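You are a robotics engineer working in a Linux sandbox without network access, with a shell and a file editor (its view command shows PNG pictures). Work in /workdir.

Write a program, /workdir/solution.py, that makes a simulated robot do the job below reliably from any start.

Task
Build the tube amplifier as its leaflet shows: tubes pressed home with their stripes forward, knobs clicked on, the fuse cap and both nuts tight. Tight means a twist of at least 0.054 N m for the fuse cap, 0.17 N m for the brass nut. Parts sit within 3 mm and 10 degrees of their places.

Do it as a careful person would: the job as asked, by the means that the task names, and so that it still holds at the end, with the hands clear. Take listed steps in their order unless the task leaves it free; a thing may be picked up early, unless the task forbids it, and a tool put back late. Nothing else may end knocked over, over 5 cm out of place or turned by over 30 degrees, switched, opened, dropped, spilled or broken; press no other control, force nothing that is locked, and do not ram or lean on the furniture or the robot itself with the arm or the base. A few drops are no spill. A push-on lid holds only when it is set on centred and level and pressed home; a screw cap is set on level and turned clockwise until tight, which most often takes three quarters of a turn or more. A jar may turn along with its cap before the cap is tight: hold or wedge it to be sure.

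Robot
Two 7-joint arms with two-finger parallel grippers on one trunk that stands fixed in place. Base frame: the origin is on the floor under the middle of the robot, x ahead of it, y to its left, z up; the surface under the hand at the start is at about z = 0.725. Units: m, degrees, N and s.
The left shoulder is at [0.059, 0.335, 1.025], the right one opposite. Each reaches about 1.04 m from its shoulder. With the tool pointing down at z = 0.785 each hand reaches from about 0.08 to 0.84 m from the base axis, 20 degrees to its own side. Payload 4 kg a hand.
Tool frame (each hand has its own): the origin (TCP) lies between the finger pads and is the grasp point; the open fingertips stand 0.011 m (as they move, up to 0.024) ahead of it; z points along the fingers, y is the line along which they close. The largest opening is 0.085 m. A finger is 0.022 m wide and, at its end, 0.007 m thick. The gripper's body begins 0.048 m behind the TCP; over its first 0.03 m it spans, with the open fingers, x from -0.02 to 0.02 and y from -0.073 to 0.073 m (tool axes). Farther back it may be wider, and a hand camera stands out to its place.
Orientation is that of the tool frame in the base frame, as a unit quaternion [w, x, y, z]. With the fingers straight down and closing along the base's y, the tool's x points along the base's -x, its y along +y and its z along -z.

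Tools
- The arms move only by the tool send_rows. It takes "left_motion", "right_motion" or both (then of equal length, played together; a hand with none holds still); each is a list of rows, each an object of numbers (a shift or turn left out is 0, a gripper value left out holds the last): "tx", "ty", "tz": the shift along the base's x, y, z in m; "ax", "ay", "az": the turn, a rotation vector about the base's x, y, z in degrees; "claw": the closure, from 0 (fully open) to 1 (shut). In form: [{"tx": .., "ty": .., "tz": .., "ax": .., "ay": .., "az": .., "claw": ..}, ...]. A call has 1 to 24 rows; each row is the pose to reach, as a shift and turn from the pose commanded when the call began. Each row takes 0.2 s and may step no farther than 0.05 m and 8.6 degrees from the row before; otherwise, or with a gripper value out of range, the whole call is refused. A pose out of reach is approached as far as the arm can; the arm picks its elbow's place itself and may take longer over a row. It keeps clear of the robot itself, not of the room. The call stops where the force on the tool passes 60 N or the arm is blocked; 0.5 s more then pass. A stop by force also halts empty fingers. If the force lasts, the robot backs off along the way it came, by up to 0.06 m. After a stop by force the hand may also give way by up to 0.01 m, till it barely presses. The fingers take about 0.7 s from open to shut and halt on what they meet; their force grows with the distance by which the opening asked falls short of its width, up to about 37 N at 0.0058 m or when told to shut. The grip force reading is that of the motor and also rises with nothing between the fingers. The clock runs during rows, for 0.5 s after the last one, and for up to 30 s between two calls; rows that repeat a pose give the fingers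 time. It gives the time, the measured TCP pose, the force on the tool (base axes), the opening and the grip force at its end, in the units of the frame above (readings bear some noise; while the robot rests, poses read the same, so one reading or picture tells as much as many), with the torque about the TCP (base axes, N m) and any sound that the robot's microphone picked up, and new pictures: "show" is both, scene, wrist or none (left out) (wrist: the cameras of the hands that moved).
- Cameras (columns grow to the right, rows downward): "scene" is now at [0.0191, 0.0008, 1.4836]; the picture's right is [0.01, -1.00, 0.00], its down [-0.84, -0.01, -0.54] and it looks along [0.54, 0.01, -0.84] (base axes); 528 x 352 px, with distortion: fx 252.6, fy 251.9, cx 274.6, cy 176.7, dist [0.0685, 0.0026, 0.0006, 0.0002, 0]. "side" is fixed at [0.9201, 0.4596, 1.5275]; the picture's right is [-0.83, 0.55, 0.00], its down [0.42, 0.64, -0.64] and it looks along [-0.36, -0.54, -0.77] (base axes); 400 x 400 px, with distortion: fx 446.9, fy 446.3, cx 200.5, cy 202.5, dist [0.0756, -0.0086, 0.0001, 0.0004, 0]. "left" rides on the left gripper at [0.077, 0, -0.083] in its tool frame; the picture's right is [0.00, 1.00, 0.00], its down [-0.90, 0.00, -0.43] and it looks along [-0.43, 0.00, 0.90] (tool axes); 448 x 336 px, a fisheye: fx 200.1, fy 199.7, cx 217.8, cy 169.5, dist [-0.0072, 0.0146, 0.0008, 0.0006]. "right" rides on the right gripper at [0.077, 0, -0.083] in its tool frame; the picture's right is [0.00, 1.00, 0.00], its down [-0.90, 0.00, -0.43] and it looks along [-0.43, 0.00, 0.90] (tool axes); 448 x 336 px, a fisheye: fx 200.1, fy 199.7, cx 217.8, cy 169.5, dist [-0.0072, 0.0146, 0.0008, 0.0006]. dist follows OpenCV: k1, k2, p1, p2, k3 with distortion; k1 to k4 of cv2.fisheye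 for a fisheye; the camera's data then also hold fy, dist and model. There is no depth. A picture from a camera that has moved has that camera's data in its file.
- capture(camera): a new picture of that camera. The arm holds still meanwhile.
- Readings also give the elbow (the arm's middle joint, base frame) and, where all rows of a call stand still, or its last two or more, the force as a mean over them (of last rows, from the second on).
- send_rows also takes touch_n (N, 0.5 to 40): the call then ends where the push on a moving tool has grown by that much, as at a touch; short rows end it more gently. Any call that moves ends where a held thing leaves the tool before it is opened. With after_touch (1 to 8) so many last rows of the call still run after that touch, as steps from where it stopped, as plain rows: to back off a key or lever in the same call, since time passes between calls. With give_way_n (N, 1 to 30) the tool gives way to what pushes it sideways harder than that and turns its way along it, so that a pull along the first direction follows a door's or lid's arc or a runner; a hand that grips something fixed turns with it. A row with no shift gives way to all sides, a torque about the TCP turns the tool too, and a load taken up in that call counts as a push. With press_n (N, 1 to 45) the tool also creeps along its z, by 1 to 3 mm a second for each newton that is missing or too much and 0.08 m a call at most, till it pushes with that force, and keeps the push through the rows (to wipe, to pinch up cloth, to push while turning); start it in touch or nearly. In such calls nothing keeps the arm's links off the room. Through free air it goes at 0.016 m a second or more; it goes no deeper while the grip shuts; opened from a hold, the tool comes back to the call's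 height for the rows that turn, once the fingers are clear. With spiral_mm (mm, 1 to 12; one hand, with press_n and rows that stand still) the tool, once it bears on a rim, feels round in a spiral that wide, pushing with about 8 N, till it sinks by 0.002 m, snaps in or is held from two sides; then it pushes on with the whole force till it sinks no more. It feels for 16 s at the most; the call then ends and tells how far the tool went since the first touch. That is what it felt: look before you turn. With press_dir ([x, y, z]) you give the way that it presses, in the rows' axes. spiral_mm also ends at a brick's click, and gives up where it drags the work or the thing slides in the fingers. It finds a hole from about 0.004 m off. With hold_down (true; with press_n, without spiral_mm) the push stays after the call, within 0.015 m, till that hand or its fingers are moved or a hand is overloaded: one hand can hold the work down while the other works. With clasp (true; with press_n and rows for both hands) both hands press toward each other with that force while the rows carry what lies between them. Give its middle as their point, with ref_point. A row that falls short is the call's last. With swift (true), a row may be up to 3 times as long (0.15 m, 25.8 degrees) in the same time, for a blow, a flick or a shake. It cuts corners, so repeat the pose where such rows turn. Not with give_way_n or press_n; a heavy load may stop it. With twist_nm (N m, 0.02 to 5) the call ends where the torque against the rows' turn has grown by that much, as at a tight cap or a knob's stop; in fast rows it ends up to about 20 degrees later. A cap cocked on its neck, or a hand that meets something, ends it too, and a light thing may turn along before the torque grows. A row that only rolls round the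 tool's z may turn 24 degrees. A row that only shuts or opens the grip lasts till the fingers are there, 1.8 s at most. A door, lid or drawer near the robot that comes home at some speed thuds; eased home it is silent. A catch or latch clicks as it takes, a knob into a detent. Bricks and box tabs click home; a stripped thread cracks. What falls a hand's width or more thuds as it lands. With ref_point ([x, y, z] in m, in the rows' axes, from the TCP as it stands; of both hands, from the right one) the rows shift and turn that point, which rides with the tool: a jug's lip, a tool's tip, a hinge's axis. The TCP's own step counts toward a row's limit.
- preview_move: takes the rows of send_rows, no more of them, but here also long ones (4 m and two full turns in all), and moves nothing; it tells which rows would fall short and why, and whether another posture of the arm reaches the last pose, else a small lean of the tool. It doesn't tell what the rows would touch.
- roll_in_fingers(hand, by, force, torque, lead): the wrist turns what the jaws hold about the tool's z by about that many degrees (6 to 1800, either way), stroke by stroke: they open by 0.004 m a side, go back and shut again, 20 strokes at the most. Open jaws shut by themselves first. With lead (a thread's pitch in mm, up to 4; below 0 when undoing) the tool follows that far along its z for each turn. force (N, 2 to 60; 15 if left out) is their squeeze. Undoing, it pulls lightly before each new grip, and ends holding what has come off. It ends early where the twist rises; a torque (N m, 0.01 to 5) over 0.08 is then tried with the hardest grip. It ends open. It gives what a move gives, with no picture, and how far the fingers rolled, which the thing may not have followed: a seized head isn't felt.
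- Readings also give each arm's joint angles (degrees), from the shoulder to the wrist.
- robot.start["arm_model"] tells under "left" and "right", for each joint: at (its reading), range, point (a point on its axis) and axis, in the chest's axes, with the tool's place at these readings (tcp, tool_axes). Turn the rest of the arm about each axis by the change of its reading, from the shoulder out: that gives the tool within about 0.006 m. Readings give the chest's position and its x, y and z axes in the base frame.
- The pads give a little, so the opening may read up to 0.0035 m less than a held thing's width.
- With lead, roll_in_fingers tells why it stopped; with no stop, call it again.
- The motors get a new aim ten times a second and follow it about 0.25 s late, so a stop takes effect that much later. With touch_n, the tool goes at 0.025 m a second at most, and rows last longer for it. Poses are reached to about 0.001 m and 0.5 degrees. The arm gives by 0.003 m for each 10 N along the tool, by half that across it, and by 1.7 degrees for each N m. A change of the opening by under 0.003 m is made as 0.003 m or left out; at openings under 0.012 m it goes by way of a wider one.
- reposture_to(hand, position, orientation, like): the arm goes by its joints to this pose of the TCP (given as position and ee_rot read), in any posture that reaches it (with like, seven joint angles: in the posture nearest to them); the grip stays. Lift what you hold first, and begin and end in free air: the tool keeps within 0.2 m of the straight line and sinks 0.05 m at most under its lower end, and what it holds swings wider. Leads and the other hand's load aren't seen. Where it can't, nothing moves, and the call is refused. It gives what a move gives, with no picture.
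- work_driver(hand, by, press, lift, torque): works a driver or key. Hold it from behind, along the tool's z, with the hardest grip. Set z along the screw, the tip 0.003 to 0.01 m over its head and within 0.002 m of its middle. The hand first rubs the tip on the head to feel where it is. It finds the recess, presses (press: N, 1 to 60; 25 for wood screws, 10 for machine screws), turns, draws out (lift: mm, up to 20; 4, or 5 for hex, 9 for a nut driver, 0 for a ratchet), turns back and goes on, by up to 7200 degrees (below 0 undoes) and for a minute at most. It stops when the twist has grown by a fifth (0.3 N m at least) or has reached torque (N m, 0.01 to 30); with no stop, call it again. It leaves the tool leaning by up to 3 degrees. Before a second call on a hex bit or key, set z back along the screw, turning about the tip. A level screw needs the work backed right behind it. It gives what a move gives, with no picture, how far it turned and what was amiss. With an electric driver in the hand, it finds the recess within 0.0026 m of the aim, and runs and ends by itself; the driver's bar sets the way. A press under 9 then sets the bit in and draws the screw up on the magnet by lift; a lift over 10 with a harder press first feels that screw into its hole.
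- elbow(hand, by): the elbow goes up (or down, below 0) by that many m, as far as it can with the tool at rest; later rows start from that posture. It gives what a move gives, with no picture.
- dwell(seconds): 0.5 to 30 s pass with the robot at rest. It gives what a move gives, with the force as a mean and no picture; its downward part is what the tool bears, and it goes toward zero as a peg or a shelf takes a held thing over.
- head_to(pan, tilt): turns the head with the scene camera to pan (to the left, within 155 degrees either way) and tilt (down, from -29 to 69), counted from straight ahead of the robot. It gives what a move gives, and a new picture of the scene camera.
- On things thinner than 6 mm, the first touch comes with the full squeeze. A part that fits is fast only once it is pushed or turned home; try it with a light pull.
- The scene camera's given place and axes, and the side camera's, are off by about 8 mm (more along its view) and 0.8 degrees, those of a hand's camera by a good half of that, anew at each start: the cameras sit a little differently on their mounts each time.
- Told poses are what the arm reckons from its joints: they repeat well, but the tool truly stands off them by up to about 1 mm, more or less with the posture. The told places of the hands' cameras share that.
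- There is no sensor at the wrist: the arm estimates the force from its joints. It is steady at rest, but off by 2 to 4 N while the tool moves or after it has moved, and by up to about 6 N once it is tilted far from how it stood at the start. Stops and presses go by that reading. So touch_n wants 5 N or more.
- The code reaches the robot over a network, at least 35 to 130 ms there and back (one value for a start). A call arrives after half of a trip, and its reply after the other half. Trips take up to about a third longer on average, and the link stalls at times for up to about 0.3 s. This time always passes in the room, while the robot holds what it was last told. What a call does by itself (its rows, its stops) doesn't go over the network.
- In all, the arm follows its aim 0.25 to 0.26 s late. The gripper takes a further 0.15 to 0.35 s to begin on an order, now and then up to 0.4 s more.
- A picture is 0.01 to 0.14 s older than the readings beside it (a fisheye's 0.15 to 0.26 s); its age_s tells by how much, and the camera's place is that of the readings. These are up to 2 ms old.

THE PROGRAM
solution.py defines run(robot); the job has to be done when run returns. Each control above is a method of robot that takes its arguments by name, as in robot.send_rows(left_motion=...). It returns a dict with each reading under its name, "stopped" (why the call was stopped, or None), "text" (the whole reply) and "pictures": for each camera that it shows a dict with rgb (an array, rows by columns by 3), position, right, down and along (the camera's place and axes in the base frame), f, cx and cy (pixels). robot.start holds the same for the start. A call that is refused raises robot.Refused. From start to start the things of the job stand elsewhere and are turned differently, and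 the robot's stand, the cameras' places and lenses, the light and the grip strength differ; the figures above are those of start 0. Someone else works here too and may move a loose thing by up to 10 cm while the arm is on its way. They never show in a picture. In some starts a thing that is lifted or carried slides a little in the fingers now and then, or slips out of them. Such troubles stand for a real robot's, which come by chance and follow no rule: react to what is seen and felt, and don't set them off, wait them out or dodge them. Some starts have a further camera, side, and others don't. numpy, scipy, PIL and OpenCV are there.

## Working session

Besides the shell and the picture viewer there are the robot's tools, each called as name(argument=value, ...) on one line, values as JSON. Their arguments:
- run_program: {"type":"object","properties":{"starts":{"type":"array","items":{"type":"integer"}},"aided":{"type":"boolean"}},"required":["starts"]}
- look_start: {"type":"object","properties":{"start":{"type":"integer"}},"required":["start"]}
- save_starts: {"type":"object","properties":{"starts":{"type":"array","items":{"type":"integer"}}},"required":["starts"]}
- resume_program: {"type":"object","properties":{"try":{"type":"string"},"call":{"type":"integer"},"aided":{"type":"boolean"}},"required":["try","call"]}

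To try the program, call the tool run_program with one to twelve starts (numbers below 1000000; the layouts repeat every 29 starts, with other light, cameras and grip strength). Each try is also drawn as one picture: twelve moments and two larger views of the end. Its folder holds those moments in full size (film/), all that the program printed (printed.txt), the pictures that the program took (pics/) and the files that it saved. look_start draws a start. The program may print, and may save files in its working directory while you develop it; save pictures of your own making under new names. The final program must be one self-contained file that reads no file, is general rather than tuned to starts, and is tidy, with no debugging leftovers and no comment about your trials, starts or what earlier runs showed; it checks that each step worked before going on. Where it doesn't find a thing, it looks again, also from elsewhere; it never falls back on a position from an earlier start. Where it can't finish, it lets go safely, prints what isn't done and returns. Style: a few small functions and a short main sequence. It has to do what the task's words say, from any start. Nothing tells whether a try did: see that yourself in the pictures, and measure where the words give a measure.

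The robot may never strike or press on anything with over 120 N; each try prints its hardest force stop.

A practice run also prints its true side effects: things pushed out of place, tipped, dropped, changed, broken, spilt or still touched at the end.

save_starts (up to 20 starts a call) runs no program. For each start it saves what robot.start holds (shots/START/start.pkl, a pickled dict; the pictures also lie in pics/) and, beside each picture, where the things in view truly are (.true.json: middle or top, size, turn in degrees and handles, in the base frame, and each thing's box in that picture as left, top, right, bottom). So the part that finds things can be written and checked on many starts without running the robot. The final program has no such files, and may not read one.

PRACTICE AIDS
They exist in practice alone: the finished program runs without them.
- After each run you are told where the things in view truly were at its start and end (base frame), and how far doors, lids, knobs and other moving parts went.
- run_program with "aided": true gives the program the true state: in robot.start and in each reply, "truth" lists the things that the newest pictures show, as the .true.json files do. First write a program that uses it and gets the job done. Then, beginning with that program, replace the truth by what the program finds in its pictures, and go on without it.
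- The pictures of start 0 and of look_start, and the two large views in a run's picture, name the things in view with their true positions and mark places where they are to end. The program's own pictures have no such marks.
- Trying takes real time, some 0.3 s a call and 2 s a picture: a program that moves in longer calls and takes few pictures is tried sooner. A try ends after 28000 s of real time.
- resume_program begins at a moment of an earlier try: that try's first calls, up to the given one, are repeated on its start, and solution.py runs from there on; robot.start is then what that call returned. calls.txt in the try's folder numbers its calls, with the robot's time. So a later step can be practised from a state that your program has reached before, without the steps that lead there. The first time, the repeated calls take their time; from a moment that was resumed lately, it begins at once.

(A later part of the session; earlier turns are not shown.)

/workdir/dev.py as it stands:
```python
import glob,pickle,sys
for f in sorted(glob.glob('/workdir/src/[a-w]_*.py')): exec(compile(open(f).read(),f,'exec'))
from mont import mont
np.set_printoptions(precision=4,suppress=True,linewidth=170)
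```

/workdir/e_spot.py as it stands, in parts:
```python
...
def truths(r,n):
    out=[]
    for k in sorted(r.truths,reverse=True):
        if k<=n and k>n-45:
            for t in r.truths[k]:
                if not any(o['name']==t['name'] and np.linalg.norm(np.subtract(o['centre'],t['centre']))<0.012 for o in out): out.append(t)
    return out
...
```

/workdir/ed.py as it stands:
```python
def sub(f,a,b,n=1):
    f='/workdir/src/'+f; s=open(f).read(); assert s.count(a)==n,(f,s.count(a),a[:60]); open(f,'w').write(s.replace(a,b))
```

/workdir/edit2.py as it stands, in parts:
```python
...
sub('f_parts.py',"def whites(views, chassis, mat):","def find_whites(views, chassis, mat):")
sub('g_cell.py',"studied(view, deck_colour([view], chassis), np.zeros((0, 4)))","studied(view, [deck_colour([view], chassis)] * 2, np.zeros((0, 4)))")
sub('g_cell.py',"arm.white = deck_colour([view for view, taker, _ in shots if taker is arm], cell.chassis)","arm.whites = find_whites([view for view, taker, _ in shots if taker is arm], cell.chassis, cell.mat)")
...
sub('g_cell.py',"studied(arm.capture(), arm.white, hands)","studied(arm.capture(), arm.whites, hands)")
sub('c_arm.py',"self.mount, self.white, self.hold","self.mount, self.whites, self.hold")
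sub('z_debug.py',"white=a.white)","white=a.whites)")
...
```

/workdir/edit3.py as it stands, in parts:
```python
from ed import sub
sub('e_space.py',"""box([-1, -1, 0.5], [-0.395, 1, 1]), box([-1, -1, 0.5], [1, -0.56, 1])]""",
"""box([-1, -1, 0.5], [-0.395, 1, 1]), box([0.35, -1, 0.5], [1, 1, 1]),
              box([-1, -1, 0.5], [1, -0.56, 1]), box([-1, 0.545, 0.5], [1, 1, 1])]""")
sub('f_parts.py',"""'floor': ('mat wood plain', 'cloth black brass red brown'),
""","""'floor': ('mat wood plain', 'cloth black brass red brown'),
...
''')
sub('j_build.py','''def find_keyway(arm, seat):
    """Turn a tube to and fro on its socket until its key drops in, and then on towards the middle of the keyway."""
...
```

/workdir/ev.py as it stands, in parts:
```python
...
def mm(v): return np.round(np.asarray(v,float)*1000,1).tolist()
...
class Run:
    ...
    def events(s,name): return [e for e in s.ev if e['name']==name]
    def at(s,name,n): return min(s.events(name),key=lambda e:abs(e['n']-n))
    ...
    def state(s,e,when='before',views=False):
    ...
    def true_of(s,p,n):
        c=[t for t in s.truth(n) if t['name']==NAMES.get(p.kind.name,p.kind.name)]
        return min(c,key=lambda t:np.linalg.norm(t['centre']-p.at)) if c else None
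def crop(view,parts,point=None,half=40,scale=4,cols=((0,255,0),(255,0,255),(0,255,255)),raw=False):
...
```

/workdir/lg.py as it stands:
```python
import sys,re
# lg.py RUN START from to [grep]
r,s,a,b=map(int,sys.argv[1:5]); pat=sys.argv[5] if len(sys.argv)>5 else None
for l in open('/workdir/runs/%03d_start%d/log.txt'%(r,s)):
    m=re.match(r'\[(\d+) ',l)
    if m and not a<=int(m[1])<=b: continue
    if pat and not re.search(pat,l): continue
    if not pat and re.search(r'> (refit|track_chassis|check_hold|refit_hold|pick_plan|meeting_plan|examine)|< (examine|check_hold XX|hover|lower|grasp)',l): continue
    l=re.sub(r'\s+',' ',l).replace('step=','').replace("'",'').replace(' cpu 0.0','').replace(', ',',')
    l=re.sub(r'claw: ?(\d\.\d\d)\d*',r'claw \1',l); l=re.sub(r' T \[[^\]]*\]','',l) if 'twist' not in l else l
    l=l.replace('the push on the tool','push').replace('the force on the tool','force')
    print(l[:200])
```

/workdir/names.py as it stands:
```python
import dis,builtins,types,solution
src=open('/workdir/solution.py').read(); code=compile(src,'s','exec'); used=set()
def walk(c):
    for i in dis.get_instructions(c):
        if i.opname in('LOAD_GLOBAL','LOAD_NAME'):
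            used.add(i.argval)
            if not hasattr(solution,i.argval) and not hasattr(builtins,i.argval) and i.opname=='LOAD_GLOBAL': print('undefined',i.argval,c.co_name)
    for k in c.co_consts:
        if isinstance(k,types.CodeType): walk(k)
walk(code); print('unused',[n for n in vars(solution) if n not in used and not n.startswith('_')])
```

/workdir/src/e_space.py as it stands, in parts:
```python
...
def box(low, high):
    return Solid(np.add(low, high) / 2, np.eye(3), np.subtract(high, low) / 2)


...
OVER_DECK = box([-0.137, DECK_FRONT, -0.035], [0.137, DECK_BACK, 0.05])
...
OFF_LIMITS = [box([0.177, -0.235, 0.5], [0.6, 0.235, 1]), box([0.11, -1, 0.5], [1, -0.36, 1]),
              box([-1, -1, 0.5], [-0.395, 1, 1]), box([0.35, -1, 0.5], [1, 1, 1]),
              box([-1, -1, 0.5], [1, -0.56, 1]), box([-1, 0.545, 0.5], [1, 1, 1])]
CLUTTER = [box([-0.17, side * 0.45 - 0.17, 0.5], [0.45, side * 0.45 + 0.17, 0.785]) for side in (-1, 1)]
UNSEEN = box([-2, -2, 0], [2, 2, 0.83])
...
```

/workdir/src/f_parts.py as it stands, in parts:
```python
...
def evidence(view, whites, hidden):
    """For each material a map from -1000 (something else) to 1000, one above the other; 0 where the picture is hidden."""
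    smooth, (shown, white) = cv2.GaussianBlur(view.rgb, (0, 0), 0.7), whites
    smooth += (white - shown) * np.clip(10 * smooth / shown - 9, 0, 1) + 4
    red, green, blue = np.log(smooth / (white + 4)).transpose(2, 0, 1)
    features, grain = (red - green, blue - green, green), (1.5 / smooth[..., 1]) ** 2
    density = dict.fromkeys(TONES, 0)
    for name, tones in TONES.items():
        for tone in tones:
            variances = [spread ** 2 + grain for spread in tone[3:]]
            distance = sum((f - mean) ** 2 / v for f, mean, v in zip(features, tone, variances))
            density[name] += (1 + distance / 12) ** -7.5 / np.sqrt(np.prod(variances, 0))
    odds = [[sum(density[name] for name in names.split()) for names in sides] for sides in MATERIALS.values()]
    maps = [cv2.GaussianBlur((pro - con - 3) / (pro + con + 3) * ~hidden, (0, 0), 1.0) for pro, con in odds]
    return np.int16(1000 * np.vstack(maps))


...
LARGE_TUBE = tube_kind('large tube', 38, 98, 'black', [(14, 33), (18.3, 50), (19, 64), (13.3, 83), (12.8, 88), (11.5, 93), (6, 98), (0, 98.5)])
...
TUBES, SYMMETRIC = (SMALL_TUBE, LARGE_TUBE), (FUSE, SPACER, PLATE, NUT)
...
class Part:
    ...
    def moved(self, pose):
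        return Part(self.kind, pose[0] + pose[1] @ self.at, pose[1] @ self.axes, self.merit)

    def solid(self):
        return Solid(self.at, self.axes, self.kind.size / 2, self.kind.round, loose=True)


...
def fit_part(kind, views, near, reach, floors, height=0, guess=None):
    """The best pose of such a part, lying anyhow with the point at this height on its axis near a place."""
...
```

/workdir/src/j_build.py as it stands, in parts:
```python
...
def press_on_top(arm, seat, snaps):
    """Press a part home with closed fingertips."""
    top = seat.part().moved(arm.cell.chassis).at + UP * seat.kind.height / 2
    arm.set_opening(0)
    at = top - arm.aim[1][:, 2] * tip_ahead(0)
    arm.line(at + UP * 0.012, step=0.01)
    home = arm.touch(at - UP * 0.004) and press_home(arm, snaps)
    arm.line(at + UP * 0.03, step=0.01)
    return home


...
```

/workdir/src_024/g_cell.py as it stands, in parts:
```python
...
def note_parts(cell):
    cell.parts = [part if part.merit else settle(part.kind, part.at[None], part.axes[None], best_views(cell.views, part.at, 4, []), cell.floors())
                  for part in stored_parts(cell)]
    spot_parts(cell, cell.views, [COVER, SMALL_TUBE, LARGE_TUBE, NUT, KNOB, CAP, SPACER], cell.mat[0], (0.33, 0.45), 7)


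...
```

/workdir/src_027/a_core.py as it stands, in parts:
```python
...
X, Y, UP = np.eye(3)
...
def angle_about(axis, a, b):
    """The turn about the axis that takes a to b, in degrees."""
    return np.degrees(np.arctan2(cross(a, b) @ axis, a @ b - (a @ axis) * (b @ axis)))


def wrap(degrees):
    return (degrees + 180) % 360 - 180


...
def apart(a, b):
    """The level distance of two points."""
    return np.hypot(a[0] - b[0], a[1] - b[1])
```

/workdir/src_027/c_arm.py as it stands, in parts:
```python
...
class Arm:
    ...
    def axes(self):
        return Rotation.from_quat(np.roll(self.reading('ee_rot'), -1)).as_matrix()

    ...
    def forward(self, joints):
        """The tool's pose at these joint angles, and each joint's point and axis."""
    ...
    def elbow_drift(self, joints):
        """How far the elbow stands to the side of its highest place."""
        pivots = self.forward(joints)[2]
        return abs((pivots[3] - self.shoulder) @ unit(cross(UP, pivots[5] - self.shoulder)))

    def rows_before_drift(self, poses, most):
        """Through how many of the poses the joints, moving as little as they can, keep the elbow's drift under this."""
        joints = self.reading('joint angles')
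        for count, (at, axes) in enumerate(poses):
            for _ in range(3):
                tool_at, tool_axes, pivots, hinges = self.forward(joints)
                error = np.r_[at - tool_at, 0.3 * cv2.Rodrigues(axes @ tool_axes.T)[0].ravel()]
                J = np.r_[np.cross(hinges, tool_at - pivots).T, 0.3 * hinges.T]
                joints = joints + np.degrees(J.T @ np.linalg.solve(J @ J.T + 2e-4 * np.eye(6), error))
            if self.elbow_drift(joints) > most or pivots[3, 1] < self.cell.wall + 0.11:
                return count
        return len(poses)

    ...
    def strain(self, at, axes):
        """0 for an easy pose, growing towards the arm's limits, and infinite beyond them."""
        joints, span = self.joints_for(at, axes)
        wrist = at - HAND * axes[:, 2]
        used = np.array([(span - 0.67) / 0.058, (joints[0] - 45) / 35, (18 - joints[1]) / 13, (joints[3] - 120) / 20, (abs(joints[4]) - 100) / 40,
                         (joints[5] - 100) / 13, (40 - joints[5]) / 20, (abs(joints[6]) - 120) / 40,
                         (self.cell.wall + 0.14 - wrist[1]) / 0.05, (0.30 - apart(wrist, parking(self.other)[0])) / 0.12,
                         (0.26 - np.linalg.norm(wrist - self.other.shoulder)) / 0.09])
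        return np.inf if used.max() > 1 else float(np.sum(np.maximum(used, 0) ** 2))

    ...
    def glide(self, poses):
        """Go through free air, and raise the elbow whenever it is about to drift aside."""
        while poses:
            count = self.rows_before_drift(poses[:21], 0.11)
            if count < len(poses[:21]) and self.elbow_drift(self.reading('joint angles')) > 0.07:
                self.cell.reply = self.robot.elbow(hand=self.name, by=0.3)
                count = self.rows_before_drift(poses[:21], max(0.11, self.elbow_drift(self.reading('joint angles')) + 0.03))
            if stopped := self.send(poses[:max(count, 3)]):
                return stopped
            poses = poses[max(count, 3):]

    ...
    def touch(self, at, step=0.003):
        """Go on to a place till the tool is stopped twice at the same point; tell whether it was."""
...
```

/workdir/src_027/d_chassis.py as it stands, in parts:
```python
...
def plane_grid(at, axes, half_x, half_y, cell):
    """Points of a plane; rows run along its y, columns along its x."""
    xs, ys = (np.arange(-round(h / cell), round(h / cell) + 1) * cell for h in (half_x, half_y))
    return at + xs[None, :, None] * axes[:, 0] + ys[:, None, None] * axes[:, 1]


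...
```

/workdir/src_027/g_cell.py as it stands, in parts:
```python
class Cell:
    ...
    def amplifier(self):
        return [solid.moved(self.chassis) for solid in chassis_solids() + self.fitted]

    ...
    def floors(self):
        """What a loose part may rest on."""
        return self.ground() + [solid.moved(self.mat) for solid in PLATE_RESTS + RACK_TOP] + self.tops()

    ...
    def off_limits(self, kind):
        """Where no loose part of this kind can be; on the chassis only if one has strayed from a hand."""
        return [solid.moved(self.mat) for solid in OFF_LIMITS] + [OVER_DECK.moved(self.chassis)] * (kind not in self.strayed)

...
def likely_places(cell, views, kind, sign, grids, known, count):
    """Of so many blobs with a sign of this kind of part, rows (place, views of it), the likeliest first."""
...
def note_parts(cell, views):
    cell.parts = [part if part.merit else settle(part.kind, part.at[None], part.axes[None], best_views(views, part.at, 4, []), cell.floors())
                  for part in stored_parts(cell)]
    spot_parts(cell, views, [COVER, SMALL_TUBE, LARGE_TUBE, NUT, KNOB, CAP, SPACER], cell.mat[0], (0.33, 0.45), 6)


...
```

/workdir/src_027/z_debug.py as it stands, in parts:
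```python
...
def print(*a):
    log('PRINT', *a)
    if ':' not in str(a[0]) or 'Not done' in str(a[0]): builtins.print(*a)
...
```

View /workdir/o.png

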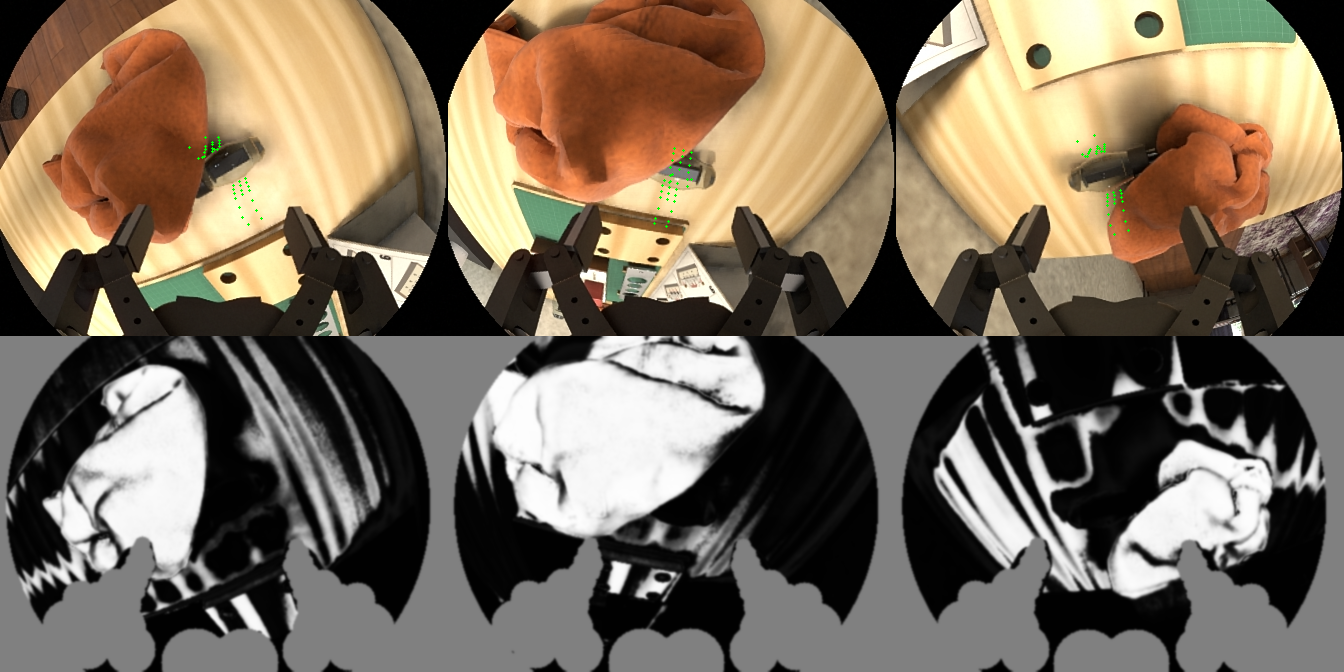

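```bash
cd /workdir; python - <<'E'
from ed import sub
sub('f_parts.py',"np.clip(10 * smooth / shown - 9, 0, 1) + 4","np.clip(10 * (smooth / shown)[..., [1, 1, 2]] - 9, 0, 1) + 4")
E
./build.sh debug; cat > t35.py <<'E'
from ev import *
import re
for d in sorted(glob.glob('runs/02[67]_start*')):
    r=Run('/workdir/'+d)
    for e in r.events('track_chassis'):
        S=e['after']; c=r.state(e,'after')
        for a in c.arms:
            if a.hold and a.hold.kind in TUBES:
                p=a.hold.moved((a.at,a.axes)); t=r.true_of(p,e['n']); dw=(a.opening-a.hold.width)*1000; err=mm(p.at-t['centre']); dy=wrap(angle_about(UP,X,p.axes[:,0])-t['yaw'])
                if abs(dw)>0.15 or np.abs(err).max()>1.5 or abs(dy)>3.5 or abs(p.tilt-t['tilt'])>2: print(d[5:],e['n'],a.hold.kind.name,'w %.1f dw %.1f'%(a.opening*1000,dw),err,'dyaw %.0f tilt %.0f/%.0f'%(dy,p.tilt,t['tilt']))
E
python t35.py
```

```text
built 2166
026_start39 411 small tube w 28.8 dw 0.0 [0.0, -0.2, 1.1] dyaw -4 tilt 0/0
026_start44 348 small tube w 28.8 dw -0.4 [-0.7, -0.1, -0.6] dyaw 1 tilt 1/2
026_start51 355 small tube w 28.9 dw 0.0 [0.5, -1.3, 2.1] dyaw -4 tilt 0/1
026_start51 521 large tube w 37.5 dw -0.6 [0.0, 0.9, 0.4] dyaw -6 tilt 0/0
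026_start54 538 small tube w 28.9 dw -0.4 [-0.7, 0.2, -1.1] dyaw 2 tilt 2/3
026_start70 453 small tube w 28.8 dw 0.0 [-1.3, 0.0, -0.2] dyaw -4 tilt 3/2
027_start101 300 small tube w 28.8 dw -0.5 [0.3, -0.2, 0.0] dyaw -1 tilt 4/3
027_start102 298 small tube w 28.8 dw -0.3 [0.7, -0.4, -1.2] dyaw 2 tilt 0/2
027_start102 332 small tube w 28.5 dw -0.3 [-1.5, -0.0, 0.4] dyaw -0 tilt 0/4
027_start102 544 large tube w 37.6 dw 0.0 [0.2, 0.7, 3.8] dyaw -1 tilt 0/1
027_start107 348 small tube w 28.9 dw -0.4 [-0.6, -0.1, -1.1] dyaw 0 tilt 3/4
027_start107 382 small tube w 28.9 dw 0.0 [0.0, 0.4, -1.6] dyaw 2 tilt 3/3
027_start107 447 small tube w 28.3 dw -0.6 [-0.5, 0.4, 0.7] dyaw -3 tilt 3/3
027_start107 546 large tube w 38.0 dw 0.0 [-0.6, 0.4, 2.0] dyaw -0 tilt 3/2
027_start110 341 small tube w 28.9 dw -0.3 [-0.5, -0.2, -0.4] dyaw 0 tilt 2/2
027_start112 296 small tube w 28.5 dw -0.8 [-1.6, -0.4, 5.8] dyaw 3 tilt 3/4
027_start112 399 small tube w 28.5 dw -0.3 [-1.1, 0.2, 2.7] dyaw -3 tilt 3/3
027_start112 430 small tube w 28.5 dw 0.0 [-0.5, -2.0, 4.1] dyaw 2 tilt 3/3
027_start112 492 large tube w 37.5 dw 0.0 [0.6, 0.8, -1.1] dyaw 4 tilt 3/5
027_start116 450 large tube w 37.6 dw 0.0 [0.5, -0.7, 1.9] dyaw 1 tilt 0/1
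027_start47 372 small tube w 28.3 dw 0.0 [0.2, 0.2, -2.0] dyaw 0 tilt 0/0
027_start47 502 large tube w 37.4 dw 0.0 [-0.2, -0.5, -1.9] dyaw 1 tilt 0/1
027_start47 559 large tube w 37.4 dw 0.0 [0.3, 0.0, -2.0] dyaw 1 tilt 0/0
027_start57 363 small tube w 28.8 dw 0.0 [-0.4, 0.5, -2.0] dyaw 0 tilt 2/2
027_start57 428 small tube w 28.8 dw -0.3 [0.8, -0.7, -0.9] dyaw 0 tilt 2/1
```

```bash
cd /workdir; python lg.py 27 116 1055 1135 '< refit|< pick_plan|PRINT|\. [lr]|< track|< insert' | cut -c1-200; python lg.py 27 107 1095 1135 '< refit|< pick_plan|PRINT|\. [lr]' | cut -c1-220;  python lg.py 27 104 1050 1080 '< refit|< pick_plan|PRINT|\. [lr]' | cut -c1-220; python e_spot.py 27/33 27/107 27/56 26/70
```

```text
[1057 2160s] < track_chassis True cpu 0.2 (chassis err [-0.1,0.8,-0.1] yaw -90.4/-90.0 tilt 0.1/0,[<hold knob top lean 0 at [-0.2,0.0,19.5]> err [1.1,0.2,-0.2] tilt 0/0 yaw -0/-46.0]) 
[1059 2163s] . l {touch_n: 6} (foot,[-60.2,-47.3,11.0]) F [1.6,-1.0,1.4] w 0.0237 row 5 (left hand): force changed by as much as was asked; the commanded po 
[1060 2165s] . l {press_n: 9,spiral_mm: 3} (foot,[-59.4,-45.6,3.3]) F [0.5,0.7,1.2] w 0.0237 row 4 (left hand): it sank and bears again,or is held from two sides; the commanded pose 
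[1061 2167s] . l {press_n: 18} (foot,[-59.6,-45.1,2.0]) F [-4.5,3.6,17.2] w 0.0237 snap 
[1064 2171s] < insert cpu 0.9 err [0.4,0.2,-24.5] tilt 0/0 yaw -90/-46.0 
[1075 2192s] < refit <knob [596.1,-185.1,742.7] tilt 0 m 1.08> cpu 1.0 err [0.1,0.9,-0.3] tilt 0/0 yaw 157/-125.0 
[1075 2192s] < pick_plan (right <hold knob top lean 0 at [0.0,0.0,19.6]> ([0.596,-0.185,0.762] z[0.0,0.0,-1.0]) 0.044 False) cpu 3.7 
[1081 2209s] . r {touch_n: 6} [596.9,-185.5,761.6] F [0.5,-1.0,-0.9] w 0.0439 
[1087 2220s] < track_chassis True cpu 0.5 (chassis err [0.8,1.0,-0.1] yaw -90.4/-90.0 tilt 0.1/0,[<hold knob top lean 0 at [0.8,0.0,18.9]> err [0.0,-0.1,-1.0] tilt 0/0 yaw 30/108.0]) 
[1089 2224s] . r {touch_n: 6} (foot,[0.0,-46.9,8.3]) F [1.7,-0.6,1.0] w 0.0241 row 5 (right hand): force changed by as much as was asked; the commanded p 
[1090 2228s] . r {press_n: 9,spiral_mm: 3} (foot,[0.7,-46.6,2.3]) F [2.3,-0.1,0.9] w 0.0241 row 4 (right hand): it sank and bears again,or is held from two sides; the commanded pose 
[1091 2230s] . r {press_n: 18} (foot,[-0.1,-46.1,1.6]) F [-3.8,-4.1,17.3] w 0.0241 
[1092 2232s] . r {press_n: 24} (foot,[0.2,-45.1,-2.9]) F [-4.7,-5.2,23.7] w 0.0237 
[1093 2234s] . r {press_n: 30} (foot,[0.1,-45.0,-2.9]) F [-6.7,-6.6,29.9] w 0.0237 
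[1099 2242s] . r {touch_n: 6} [561.1,-0.6,815.3] F [1.0,-1.1,5.6] w 0.0 
[1100 2243s] PRINT middle knob: the middle knob is not home 
[1112 2265s] < refit <knob [563.3,-0.2,781.5] tilt 2 m 1.07> cpu 1.2 err [0.3,0.8,-1.5] tilt 2/0 yaw -88/107.0 
[1112 2265s] < pick_plan (left <hold knob top lean 0 at [0.0,0.0,19.6]> ([0.564,-0.0,0.801] z[-0.04,0.0,-1.0]) 0.044 False) cpu 11.2 
[1119 2292s] . l {touch_n: 6} [564.1,-0.5,800.7] F [1.0,0.7,-0.5] w 0.0439 
[1125 2298s] < track_chassis True cpu 0.4 (chassis err [-0.7,0.6,-0.0] yaw -90.5/-90.0 tilt 0.1/0,[<hold knob top lean 0 at [-0.0,0.0,19.2]> err [0.5,0.3,-1.7] tilt 0/2 yaw -90/104.0]) 
[1127 2301s] . l {touch_n: 6} (foot,[0.2,-46.8,2.4]) F [0.4,0.5,2.9] w 0.0237 
[1128 2302s] . l {press_n: 18} (foot,[0.8,-46.0,1.4]) F [-3.2,3.8,17.3] w 0.0237 
[1129 2304s] . l {press_n: 24} (foot,[0.2,-45.2,-2.7]) F [-4.1,4.4,23.4] w 0.0237 snap 
[1132 2308s] < insert cpu 0.6 err [0.3,0.0,-26.3] tilt 0/2 yaw -90/104.0 
[1106 2121s] < refit <knob [544.5,-282.3,736.2] tilt 92 m 1.01> cpu 1.0 err [-0.5,-0.3,-0.8] tilt 92/93 yaw -31/130.0 
[1106 2121s] < pick_plan (right <hold knob top lean 50 at [-0.4,0.0,25.4]> ([0.533,-0.296,0.755] z[0.46,0.51,-0.73]) 0.033 True) cpu 16.4 
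[1110 2146s] . r {} [520.1,-317.0,823.4] F [-0.8,1.0,-2.5] w 0.0333 row 3 (right hand): the arm was blocked (upper arm on something outside); the commanded po 
[1111 2147s] PRINT middle knob: the right hand did not get to [ 0.515 -0.316 0.784] 
[1124 2168s] < refit <knob [502.2,-236.6,732.9] tilt 2 m 1.07> cpu 1.0 err [-0.8,-0.6,-0.1] tilt 2/0 yaw 155/2.0 
[1124 2168s] < pick_plan (right <hold knob top lean 0 at [0.0,0.0,25.6]> ([0.503,-0.236,0.758] z[-0.01,-0.04,-1.0]) 0.044 False) cpu 5.5 
[1129 2184s] . r {touch_n: 6} [502.0,-235.2,758.0] F [0.5,-0.2,-2.2] w 0.0441 
[1055 2050s] < refit <knob [467.7,-399.4,736.3] tilt 87 m 1.06> cpu 1.0 err [-0.3,0.6,-0.7] tilt 87/85 yaw 37/65.0 
[1055 2050s] < pick_plan (right <hold knob top lean 40 at [-0.3,0.0,25.5]> ([0.483,-0.41,0.753] z[-0.6,0.43,-0.67]) 0.044 True) cpu 17.0 
[1061 2078s] PRINT right knob: the knob is no longer where it was 
[1075 2104s] < refit <knob [467.7,-399.5,736.6] tilt 88 m 1.07> cpu 0.9 err [-0.3,0.5,-0.4] tilt 88/85 yaw 41/65.0 
[1075 2104s] < pick_plan (right <hold knob top lean 50 at [-0.4,0.0,25.4]> ([0.483,-0.405,0.756] z[-0.58,0.22,-0.78]) 0.044 True) cpu 19.4 
[1079 2134s] . r {touch_n: 6} [482.4,-405.0,756.3] F [-1.7,1.2,-0.3] w 0.0443 
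33 cpu89: cover() e2 t99/11 m0.83; MISS large tube@[75, 27, 74]/86; FALSE small tube[84, -2, 76]0.63 large tube[84, -6, 77]0.62 small tube[83, -14, 76]0.52 large tube[85, -26, 77]0.50 spacer[84, -29, 74]0.68 spacer[84, 9, 74]0.65 knob[77, 27, 74]0.63 knob[76, 27, 74]0.54 fuse cap[77, 28, 74]0.52 spacer[57, -56, 74]0.48
107 cpu85: FALSE spacer[56, -45, 73]0.56 spacer[57, -43, 73]0.50
56 cpu90: FALSE small tube[100, -24, 75]0.51
70 cpu86: FALSE large tube[81, 21, 77]0.48 spacer[56, -44, 73]0.57
```

```bash
cd /workdir; grep -c 'was blocked' runs/02[4567]_*/log.txt | grep -v ':0'; grep -h 'was blocked' runs/02[4567]_*/log.txt | cut -c1-200; python - <<'E'
from ev import *
r=Run(27,107); c=r.state(r.at('pick_plan',1106)); print(c.mat[0],c.wall); a=c.arms[1]
for e in r.events('call'):
    if 1105<=e['n']<=1113:
        o=e['out']; j=np.array(o['right_joint angles']); print(e['n'],e['kind'],len(e['kw'].get('right_motion',[])),o['right_position'],o['right_elbow'],j, a.forward(j)[2][[3,5]].round(3).tolist(),o['stopped'])
# closest elbow approach to the wall over the runs
for d in sorted(glob.glob('runs/02[67]_start*')):
    r=Run('/workdir/'+d); c=r.state(r.events('spot_parts')[0]); ys=[(e['out']['right_elbow'][1]-c.wall,e['n']) for e in r.events('call')]
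    print(d[5:],[(round(y,3),n) for y,n in sorted(ys)[:3]],end='; ')
E
```

```text
runs/027_start107/log.txt:1
[1110 2146s]      . r {} [520.1, -317.0, 823.4] F [-0.8, 1.0, -2.5] T [0.0, -0.08, -0.05] w 0.0333 row 3 (right hand): the arm was blocked (upper arm on something outside); the commanded po 
[0.6572 0.001  0.    ] -0.5789766712275148
1105 dwell 0 [0.5323, -0.3038, 0.8245] [0.304, -0.3049, 1.3672] [  7.1  35.4  16.9 106.3 -34.8  39.7 -86.6] [[0.304, -0.305, 1.366], [0.498, -0.363, 1.126]] None
1107 send_rows 1 [0.5323, -0.3038, 0.8245] [0.304, -0.3049, 1.3672] [  7.1  35.4  16.9 106.3 -34.8  39.7 -86.6] [[0.304, -0.305, 1.366], [0.498, -0.363, 1.126]] None
1108 send_rows 6 [0.5069, -0.2931, 0.8287] [0.267, -0.506, 1.346] [-39.1  40.5 -24.9 121.7 -64.9  25.9 -34.8] [[0.267, -0.506, 1.346], [0.4, -0.461, 1.065]] None
1109 elbow 0 [0.5067, -0.2942, 0.8282] [0.2731, -0.487, 1.3518] [-35.1  39.3 -18.8 121.9 -69.2  29.6 -31.2] [[0.273, -0.487, 1.351], [0.399, -0.463, 1.064]] None
1110 send_rows 3 [0.5201, -0.317, 0.8234] [0.262, -0.5239, 1.339] [-42.6  42.1 -25.6 125.4 -88.6  23.4  -5.3] [[0.262, -0.524, 1.339], [0.376, -0.47, 1.05]] stopped in row 3 (right hand): the arm was blocked (upper arm on something outside); the commanded pose is now the measured one
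1111 dwell 0 [0.5201, -0.317, 0.8234] [0.262, -0.5239, 1.339] [-42.6  42.1 -25.7 125.4 -88.6  23.4  -5.3] [[0.262, -0.524, 1.339], [0.376, -0.47, 1.051]] None
1112 send_rows 5 [0.5197, -0.3164, 0.8638] [0.235, -0.4921, 1.3709] [-41.4  34.9 -23.8 124.6 -76.8  27.1 -21. ] [[0.235, -0.492, 1.371], [0.375, -0.469, 1.091]] None
1113 send_rows 1 [0.5197, -0.3168, 0.8633] [0.2352, -0.493, 1.3709] [-41.5  35.  -23.8 124.5 -76.8  27.2 -20.9] [[0.235, -0.493, 1.371], [0.376, -0.47, 1.09]] None
026_start30 [(np.float64(0.096), 258), (np.float64(0.096), 260), (np.float64(0.12), 259)]; 026_start33 [(np.float64(0.124), 65), (np.float64(0.125), 456), (np.float64(0.125), 457)]; 026_start39 [(np.float64(0.125), 162), (np.float64(0.125), 163), (np.float64(0.135), 165)]; 026_start44 [(np.float64(0.169), 996), (np.float64(0.17), 952), (np.float64(0.17), 953)]; 026_start46 [(np.float64(0.136), 57), (np.float64(0.136), 56), (np.float64(0.167), 1)]; 026_start50 [(np.float64(0.108), 664), (np.float64(0.116), 666), (np.float64(0.121), 673)]; 026_start51 [(np.float64(0.158), 1), (np.float64(0.158), 2), (np.float64(0.169), 936)]; 026_start53 [(np.float64(0.138), 63), (np.float64(0.139), 64), (np.float64(0.174), 931)]; 026_start54 [(np.float64(0.134), 1056), (np.float64(0.135), 1057), (np.float64(0.135), 1058)]; 026_start56 [(np.float64(0.189), 1), (np.float64(0.189), 2), (np.float64(0.21), 65)]; 026_start57 [(np.float64(0.152), 57), (np.float64(0.152), 58), (np.float64(0.159), 1050)]; 026_start70 [(np.float64(0.092), 56), (np.float64(0.092), 57), (np.float64(0.104), 54)]; 027_start101 [(np.float64(0.114), 260), (np.float64(0.133), 262), (np.float64(0.133), 263)]; 027_start102 [(np.float64(0.17), 971), (np.float64(0.17), 925), (np.float64(0.17), 929)]; 027_start104 [(np.float64(0.156), 314), (np.float64(0.157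), 1), (np.float64(0.157), 2)]; 027_start107 [(np.float64(0.055), 1110), (np.float64(0.055), 1111), (np.float64(0.073), 1108)]; 027_start110 [(np.float64(0.208), 1002), (np.float64(0.208), 1001), (np.float64(0.208), 1003)]; 027_start112 [(np.float64(0.141), 257), (np.float64(0.148), 808), (np.float64(0.153), 810)]; 027_start116 [(np.float64(0.186), 948), (np.float64(0.186), 957), (np.float64(0.186), 936)]; 027_start119 [(np.float64(0.131), 59), (np.float64(0.131), 60), (np.float64(0.181), 62)]; 027_start33 [(np.float64(0.068), 771), (np.float64(0.07), 772), (np.float64(0.094), 622)]; 027_start47 [(np.float64(0.165), 60), (np.float64(0.208), 950), (np.float64(0.208), 945)]; 027_start56 [(np.float64(0.129), 270), (np.float64(0.136), 461), (np.float64(0.136), 462)]; 027_start57 [(np.float64(0.152), 53), (np.float64(0.152), 54), (np.float64(0.197), 56)]; 
```

```bash
cd /workdir; python - <<'E'
from ev import *
for run,s,n in ((27,33,771),(27,33,622),(26,70,56),(26,30,258),(26,50,664),(27,101,260)):
    r=Run(run,s); c=r.state(r.events('spot_parts')[0]); a=c.arms[1]; print(run,s,round(c.wall,3))
    for e in r.events('call'):
        if n-2<=e['n']<=n+2 and e['kind']!='dwell':
            o=e['out']; j=np.array(o['right_joint angles']); P=a.forward(j)[2]; print('  ',e['n'],e['kind'],len(e['kw'].get('right_motion',[])),'tcp %.2f elbow %.3f wrist %.3f drift %.3f'%(o['right_position'][1]-c.wall,P[3,1]-c.wall,P[5,1]-c.wall,a.elbow_drift(j)),j.round())
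E
```

```text
27 33 -0.677
   771 send_rows 16 tcp 0.29 elbow 0.069 wrist 0.145 drift 0.178 [-68.  46. -53. 118. -13.  18.  85.]
27 33 -0.677
   622 send_rows 11 tcp 0.27 elbow 0.094 wrist 0.131 drift 0.166 [-73.  39. -56. 115. -15.  28.  85.]
   623 elbow 0 tcp 0.28 elbow 0.206 wrist 0.133 drift 0.040 [-46.  27. -15. 116. -55.  42. 121.]
   624 send_rows 2 tcp 0.28 elbow 0.172 wrist 0.133 drift 0.055 [-47.  34. -17. 118. -60.  36. 130.]
26 70 -0.571
   54 send_rows 4 tcp 0.23 elbow 0.104 wrist 0.133 drift 0.081 [-30.  39. -27.  96. -31.  20.  70.]
   55 elbow 0 tcp 0.23 elbow 0.122 wrist 0.134 drift 0.063 [-26.  38. -21.  97. -41.  22.  78.]
   56 send_rows 2 tcp 0.23 elbow 0.092 wrist 0.133 drift 0.088 [-30.  44. -26.  99. -42.  14.  84.]
26 30 -0.528
   256 send_rows 0 tcp 0.17 elbow 0.121 wrist 0.169 drift 0.065 [-34.  18. -37. 110.  13.  56.  21.]
   257 send_rows 1 tcp 0.17 elbow 0.121 wrist 0.169 drift 0.065 [-34.  18. -37. 110.  13.  56.  21.]
   258 send_rows 3 tcp 0.23 elbow 0.095 wrist 0.187 drift 0.095 [-34.  25. -44. 109.  10.  56.  29.]
   259 elbow 0 tcp 0.23 elbow 0.120 wrist 0.186 drift 0.070 [-28.  22. -34. 109.   5.  55.  34.]
   260 send_rows 3 tcp 0.32 elbow 0.096 wrist 0.219 drift 0.109 [-27.  31. -42. 108.   0.  53.  48.]
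26 50 -0.577
   662 send_rows 1 tcp 0.27 elbow 0.136 wrist 0.119 drift 0.032 [-17.  62.  -9.  70. -31.  50. -60.]
   663 send_rows 4 tcp 0.27 elbow 0.141 wrist 0.119 drift 0.029 [-16.  59.  -8.  70. -30.  53. -62.]
   664 send_rows 15 tcp 0.31 elbow 0.108 wrist 0.139 drift 0.079 [-23.  54. -28.  66. -12.  78.   3.]
   665 elbow 0 tcp 0.31 elbow 0.164 wrist 0.139 drift 0.023 [-14.  52.  -7.  67. -27.  82.  13.]
   666 send_rows 10 tcp 0.34 elbow 0.116 wrist 0.159 drift 0.080 [-21.  56. -26.  69. -14.  90.  79.]
27 101 -0.563
   258 send_rows 0 tcp 0.20 elbow 0.178 wrist 0.205 drift 0.043 [-25.  16. -26. 110.   9.  55.  25.]
   259 send_rows 1 tcp 0.20 elbow 0.178 wrist 0.205 drift 0.043 [-25.  16. -26. 110.   9.  55.  25.]
   260 send_rows 7 tcp 0.40 elbow 0.114 wrist 0.216 drift 0.108 [-26.  38. -35. 106. -20.  52.  22.]
   261 elbow 0 tcp 0.40 elbow 0.161 wrist 0.216 drift 0.060 [-16.  35. -20. 107. -31.  56.  32.]
   262 send_rows 4 tcp 0.47 elbow 0.133 wrist 0.224 drift 0.092 [-18.  45. -26. 105. -47.  53.  34.]
```

```bash
cd /workdir; python - <<'E'
from ed import sub
sub('c_arm.py',"(self.cell.wall + 0.14 - wrist[1]) / 0.05","(self.cell.wall + 0.22 - wrist[1]) / 0.06")
sub('c_arm.py',"pivots[3, 1] < self.cell.wall + 0.11:","pivots[3, 1] < self.cell.wall + 0.11 + 0.004 * count:")
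sub('c_arm.py',"poses[:max(count, 3)]","poses[:max(count, 2)]"); sub('c_arm.py',"poses[max(count, 3):]","poses[max(count, 2):]")
sub('j_build.py',"arm.touch(at - UP * 0.004) and","arm.touch(at - UP * 0.008) and")
E
./build.sh debug; cat > t36.py <<'E'
from ev import *
r=Run(27,33); e=r.events('spot_parts')[0]; c=r.state(e,views=True); V=c.views; T=np.array([.754,.272,.743])
grids = [np.float32(plane_grid(np.r_[c.mat[0][:2], z], np.eye(3), .33,.45, 0.003)) for z in (0.739, 0.749, 0.759, 0.769, 0.781)]
known=c.amplifier()[1:]+c.off_limits(LARGE_TUBE)+[p.solid() for p in c.parts if p.merit>.75 and p.kind.size.max()>.07]
for sign in LARGE_TUBE.signs:
    L=likely_places(c,V,LARGE_TUBE,sign,grids,known,24); print(sign,[mm(p) for p,_ in L[:8]])
    for i,(p,near) in enumerate(L):
        if apart(p,T)<0.05: q=fit_part(LARGE_TUBE,near,p,0.01,c.floors(),sign[2]); print('  ',i,mm(p),mm(q.at),round(q.tilt),round(q.merit,2),[v.id for v in near]); keep=near,q
Image.fromarray(np.hstack([crop(v,[keep[1]],T,50,4) for v in keep[0]])).save('o.png')
E
python t36.py
```

```text
built 2166
('black', 14, -27.0) [[841.2, -159.5, 759.0], [838.2, -60.5, 749.0], [841.2, 35.5, 739.0], [838.2, -141.5, 769.0], [673.2, -291.5, 739.0], [766.2, 275.5, 739.0], [838.2, -39.5, 759.0], [733.2, -354.5, 749.0]]
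   5 [766.2, 275.5, 739.0] [770.8, 301.9, 743.9] 85 0.26 [(91, 'left'), (94, 'left'), (86, 'left')]
('black', 9, 10) [[838.2, -138.5, 769.0], [841.2, -159.5, 759.0], [838.2, -60.5, 749.0], [841.2, 32.5, 739.0], [838.2, -36.5, 759.0], [670.2, -288.5, 749.0], [775.2, 275.5, 739.0], [658.2, -333.5, 749.0]]
   6 [775.2, 275.5, 739.0] [753.0, 271.1, 743.4] 85 0.66 [(91, 'left'), (94, 'left'), (86, 'left')]
   13 [751.2, 269.5, 769.0] [752.9, 271.4, 743.3] 85 0.66 [(91, 'left'), (86, 'left'), (94, 'left')]
   18 [730.2, 263.5, 749.0] [735.6, 266.6, 744.1] 84 0.2 [(91, 'left'), (86, 'left'), (94, 'left')]
```

View /workdir/o.png

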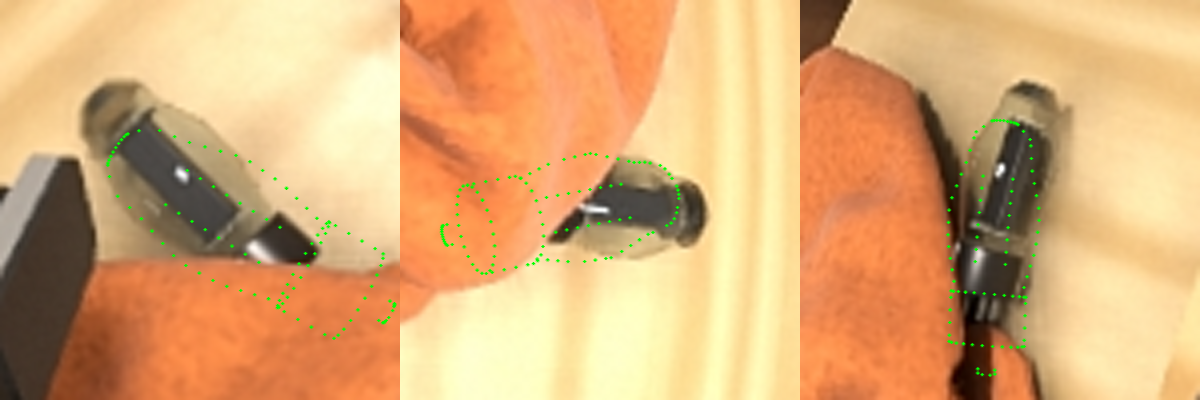

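```bash
cd /workdir; python - <<'E'
from ev import *
rows=[]
for d in sorted(glob.glob('runs/02[4567]_start*')):
    r=Run('/workdir/'+d); e=r.events('spot_parts')[0]; m=e['before']['mat']; seen=set()
    for n,T in r.truths.items():
        if n<=e['n']:
            for t in T:
                if t['name'] in ('small tube','large tube','spacer','brass nut','amplifier knob','fuse cap','transformer cover'):
                    p=(np.array(t['centre'])-m[0])@m[1]
                    if abs(p[1])<0.25 and p[0]>0.135: seen.add((t['name'],int(d.split('start')[1])%29,round(p[0],3),round(p[1],2),round(p[2],3)))
    rows+=seen
print(sorted({(a,b):(a,b,float(c),float(d),float(e)) for a,b,c,d,e in rows}.values()))
E
```

```text
[('amplifier knob', 18, 0.137, -0.19, 0.743), ('brass nut', 10, 0.146, -0.19, 0.737), ('brass nut', 25, 0.148, -0.08, 0.736), ('fuse cap', 8, 0.163, -0.23, 0.735), ('fuse cap', 15, 0.135, -0.16, 0.745), ('large tube', 12, 0.178, 0.24, 0.744), ('large tube', 20, 0.19, 0.25, 0.743), ('large tube', 21, 0.157, 0.17, 0.744), ('large tube', 28, 0.168, 0.23, 0.747), ('small tube', 7, 0.159, 0.19, 0.76), ('spacer', 6, 0.149, -0.08, 0.742), ('spacer', 7, 0.145, -0.13, 0.742), ('spacer', 8, 0.15, -0.14, 0.742), ('spacer', 11, 0.14, -0.18, 0.752), ('spacer', 18, 0.149, -0.13, 0.742), ('spacer', 19, 0.164, -0.19, 0.732), ('spacer', 23, 0.156, -0.08, 0.737)]
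```

```bash
cd /workdir; python - <<'E'
from ed import sub
sub('e_space.py',"CLUTTER = [","LEAFLET_FOOT = box([0.168, -0.2, 0.5], [0.2, 0.2, 1])\nCLUTTER = [")
sub('g_cell.py',"""        return [solid.moved(self.mat) for solid in OFF_LIMITS] + [OVER_DECK""","""        solids = OFF_LIMITS + [LEAFLET_FOOT] * (kind in TUBES)
        return [solid.moved(self.mat) for solid in solids] + [OVER_DECK""")
sub('g_cell.py',"(0.33, 0.45), 6)","(0.33, 0.45), 7)")
E
./build.sh debug; python e_spot.py 27/33 26/33 26/50 25/57 24/36 24/41
```

```text
built 2168
33 cpu85: cover() e2 t99/11 m0.83; FALSE small tube[83, -3, 76]0.52 spacer[84, -29, 74]0.68 spacer[84, 9, 74]0.65 knob[77, 27, 74]0.63 knob[76, 27, 74]0.54 fuse cap[77, 28, 74]0.52 spacer[57, -56, 74]0.48 spacer[59, -50, 75]0.47
33 cpu86: cover() e4 t99/11 m0.90; FALSE spacer[84, -29, 73]0.67 spacer[84, 9, 74]0.63 knob[78, 27, 74]0.60 knob[76, 27, 74]0.54 fuse cap[78, 28, 74]0.53 spacer[59, -50, 74]0.49
50 cpu85: FALSE large tube[80, 17, 76]0.57 small tube[81, 14, 76]0.47 spacer[56, -46, 74]0.53 spacer[56, -44, 73]0.48 spacer[56, -39, 74]0.45
57 cpu76: FALSE 
36 cpu79: FALSE 
41 cpu80: FALSE spacer[56, -44, 73]0.55 spacer[79, -4, 74]0.48
```

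```bash
cd /workdir; python names.py; cp -r src src_028
```

```text
unused []
```

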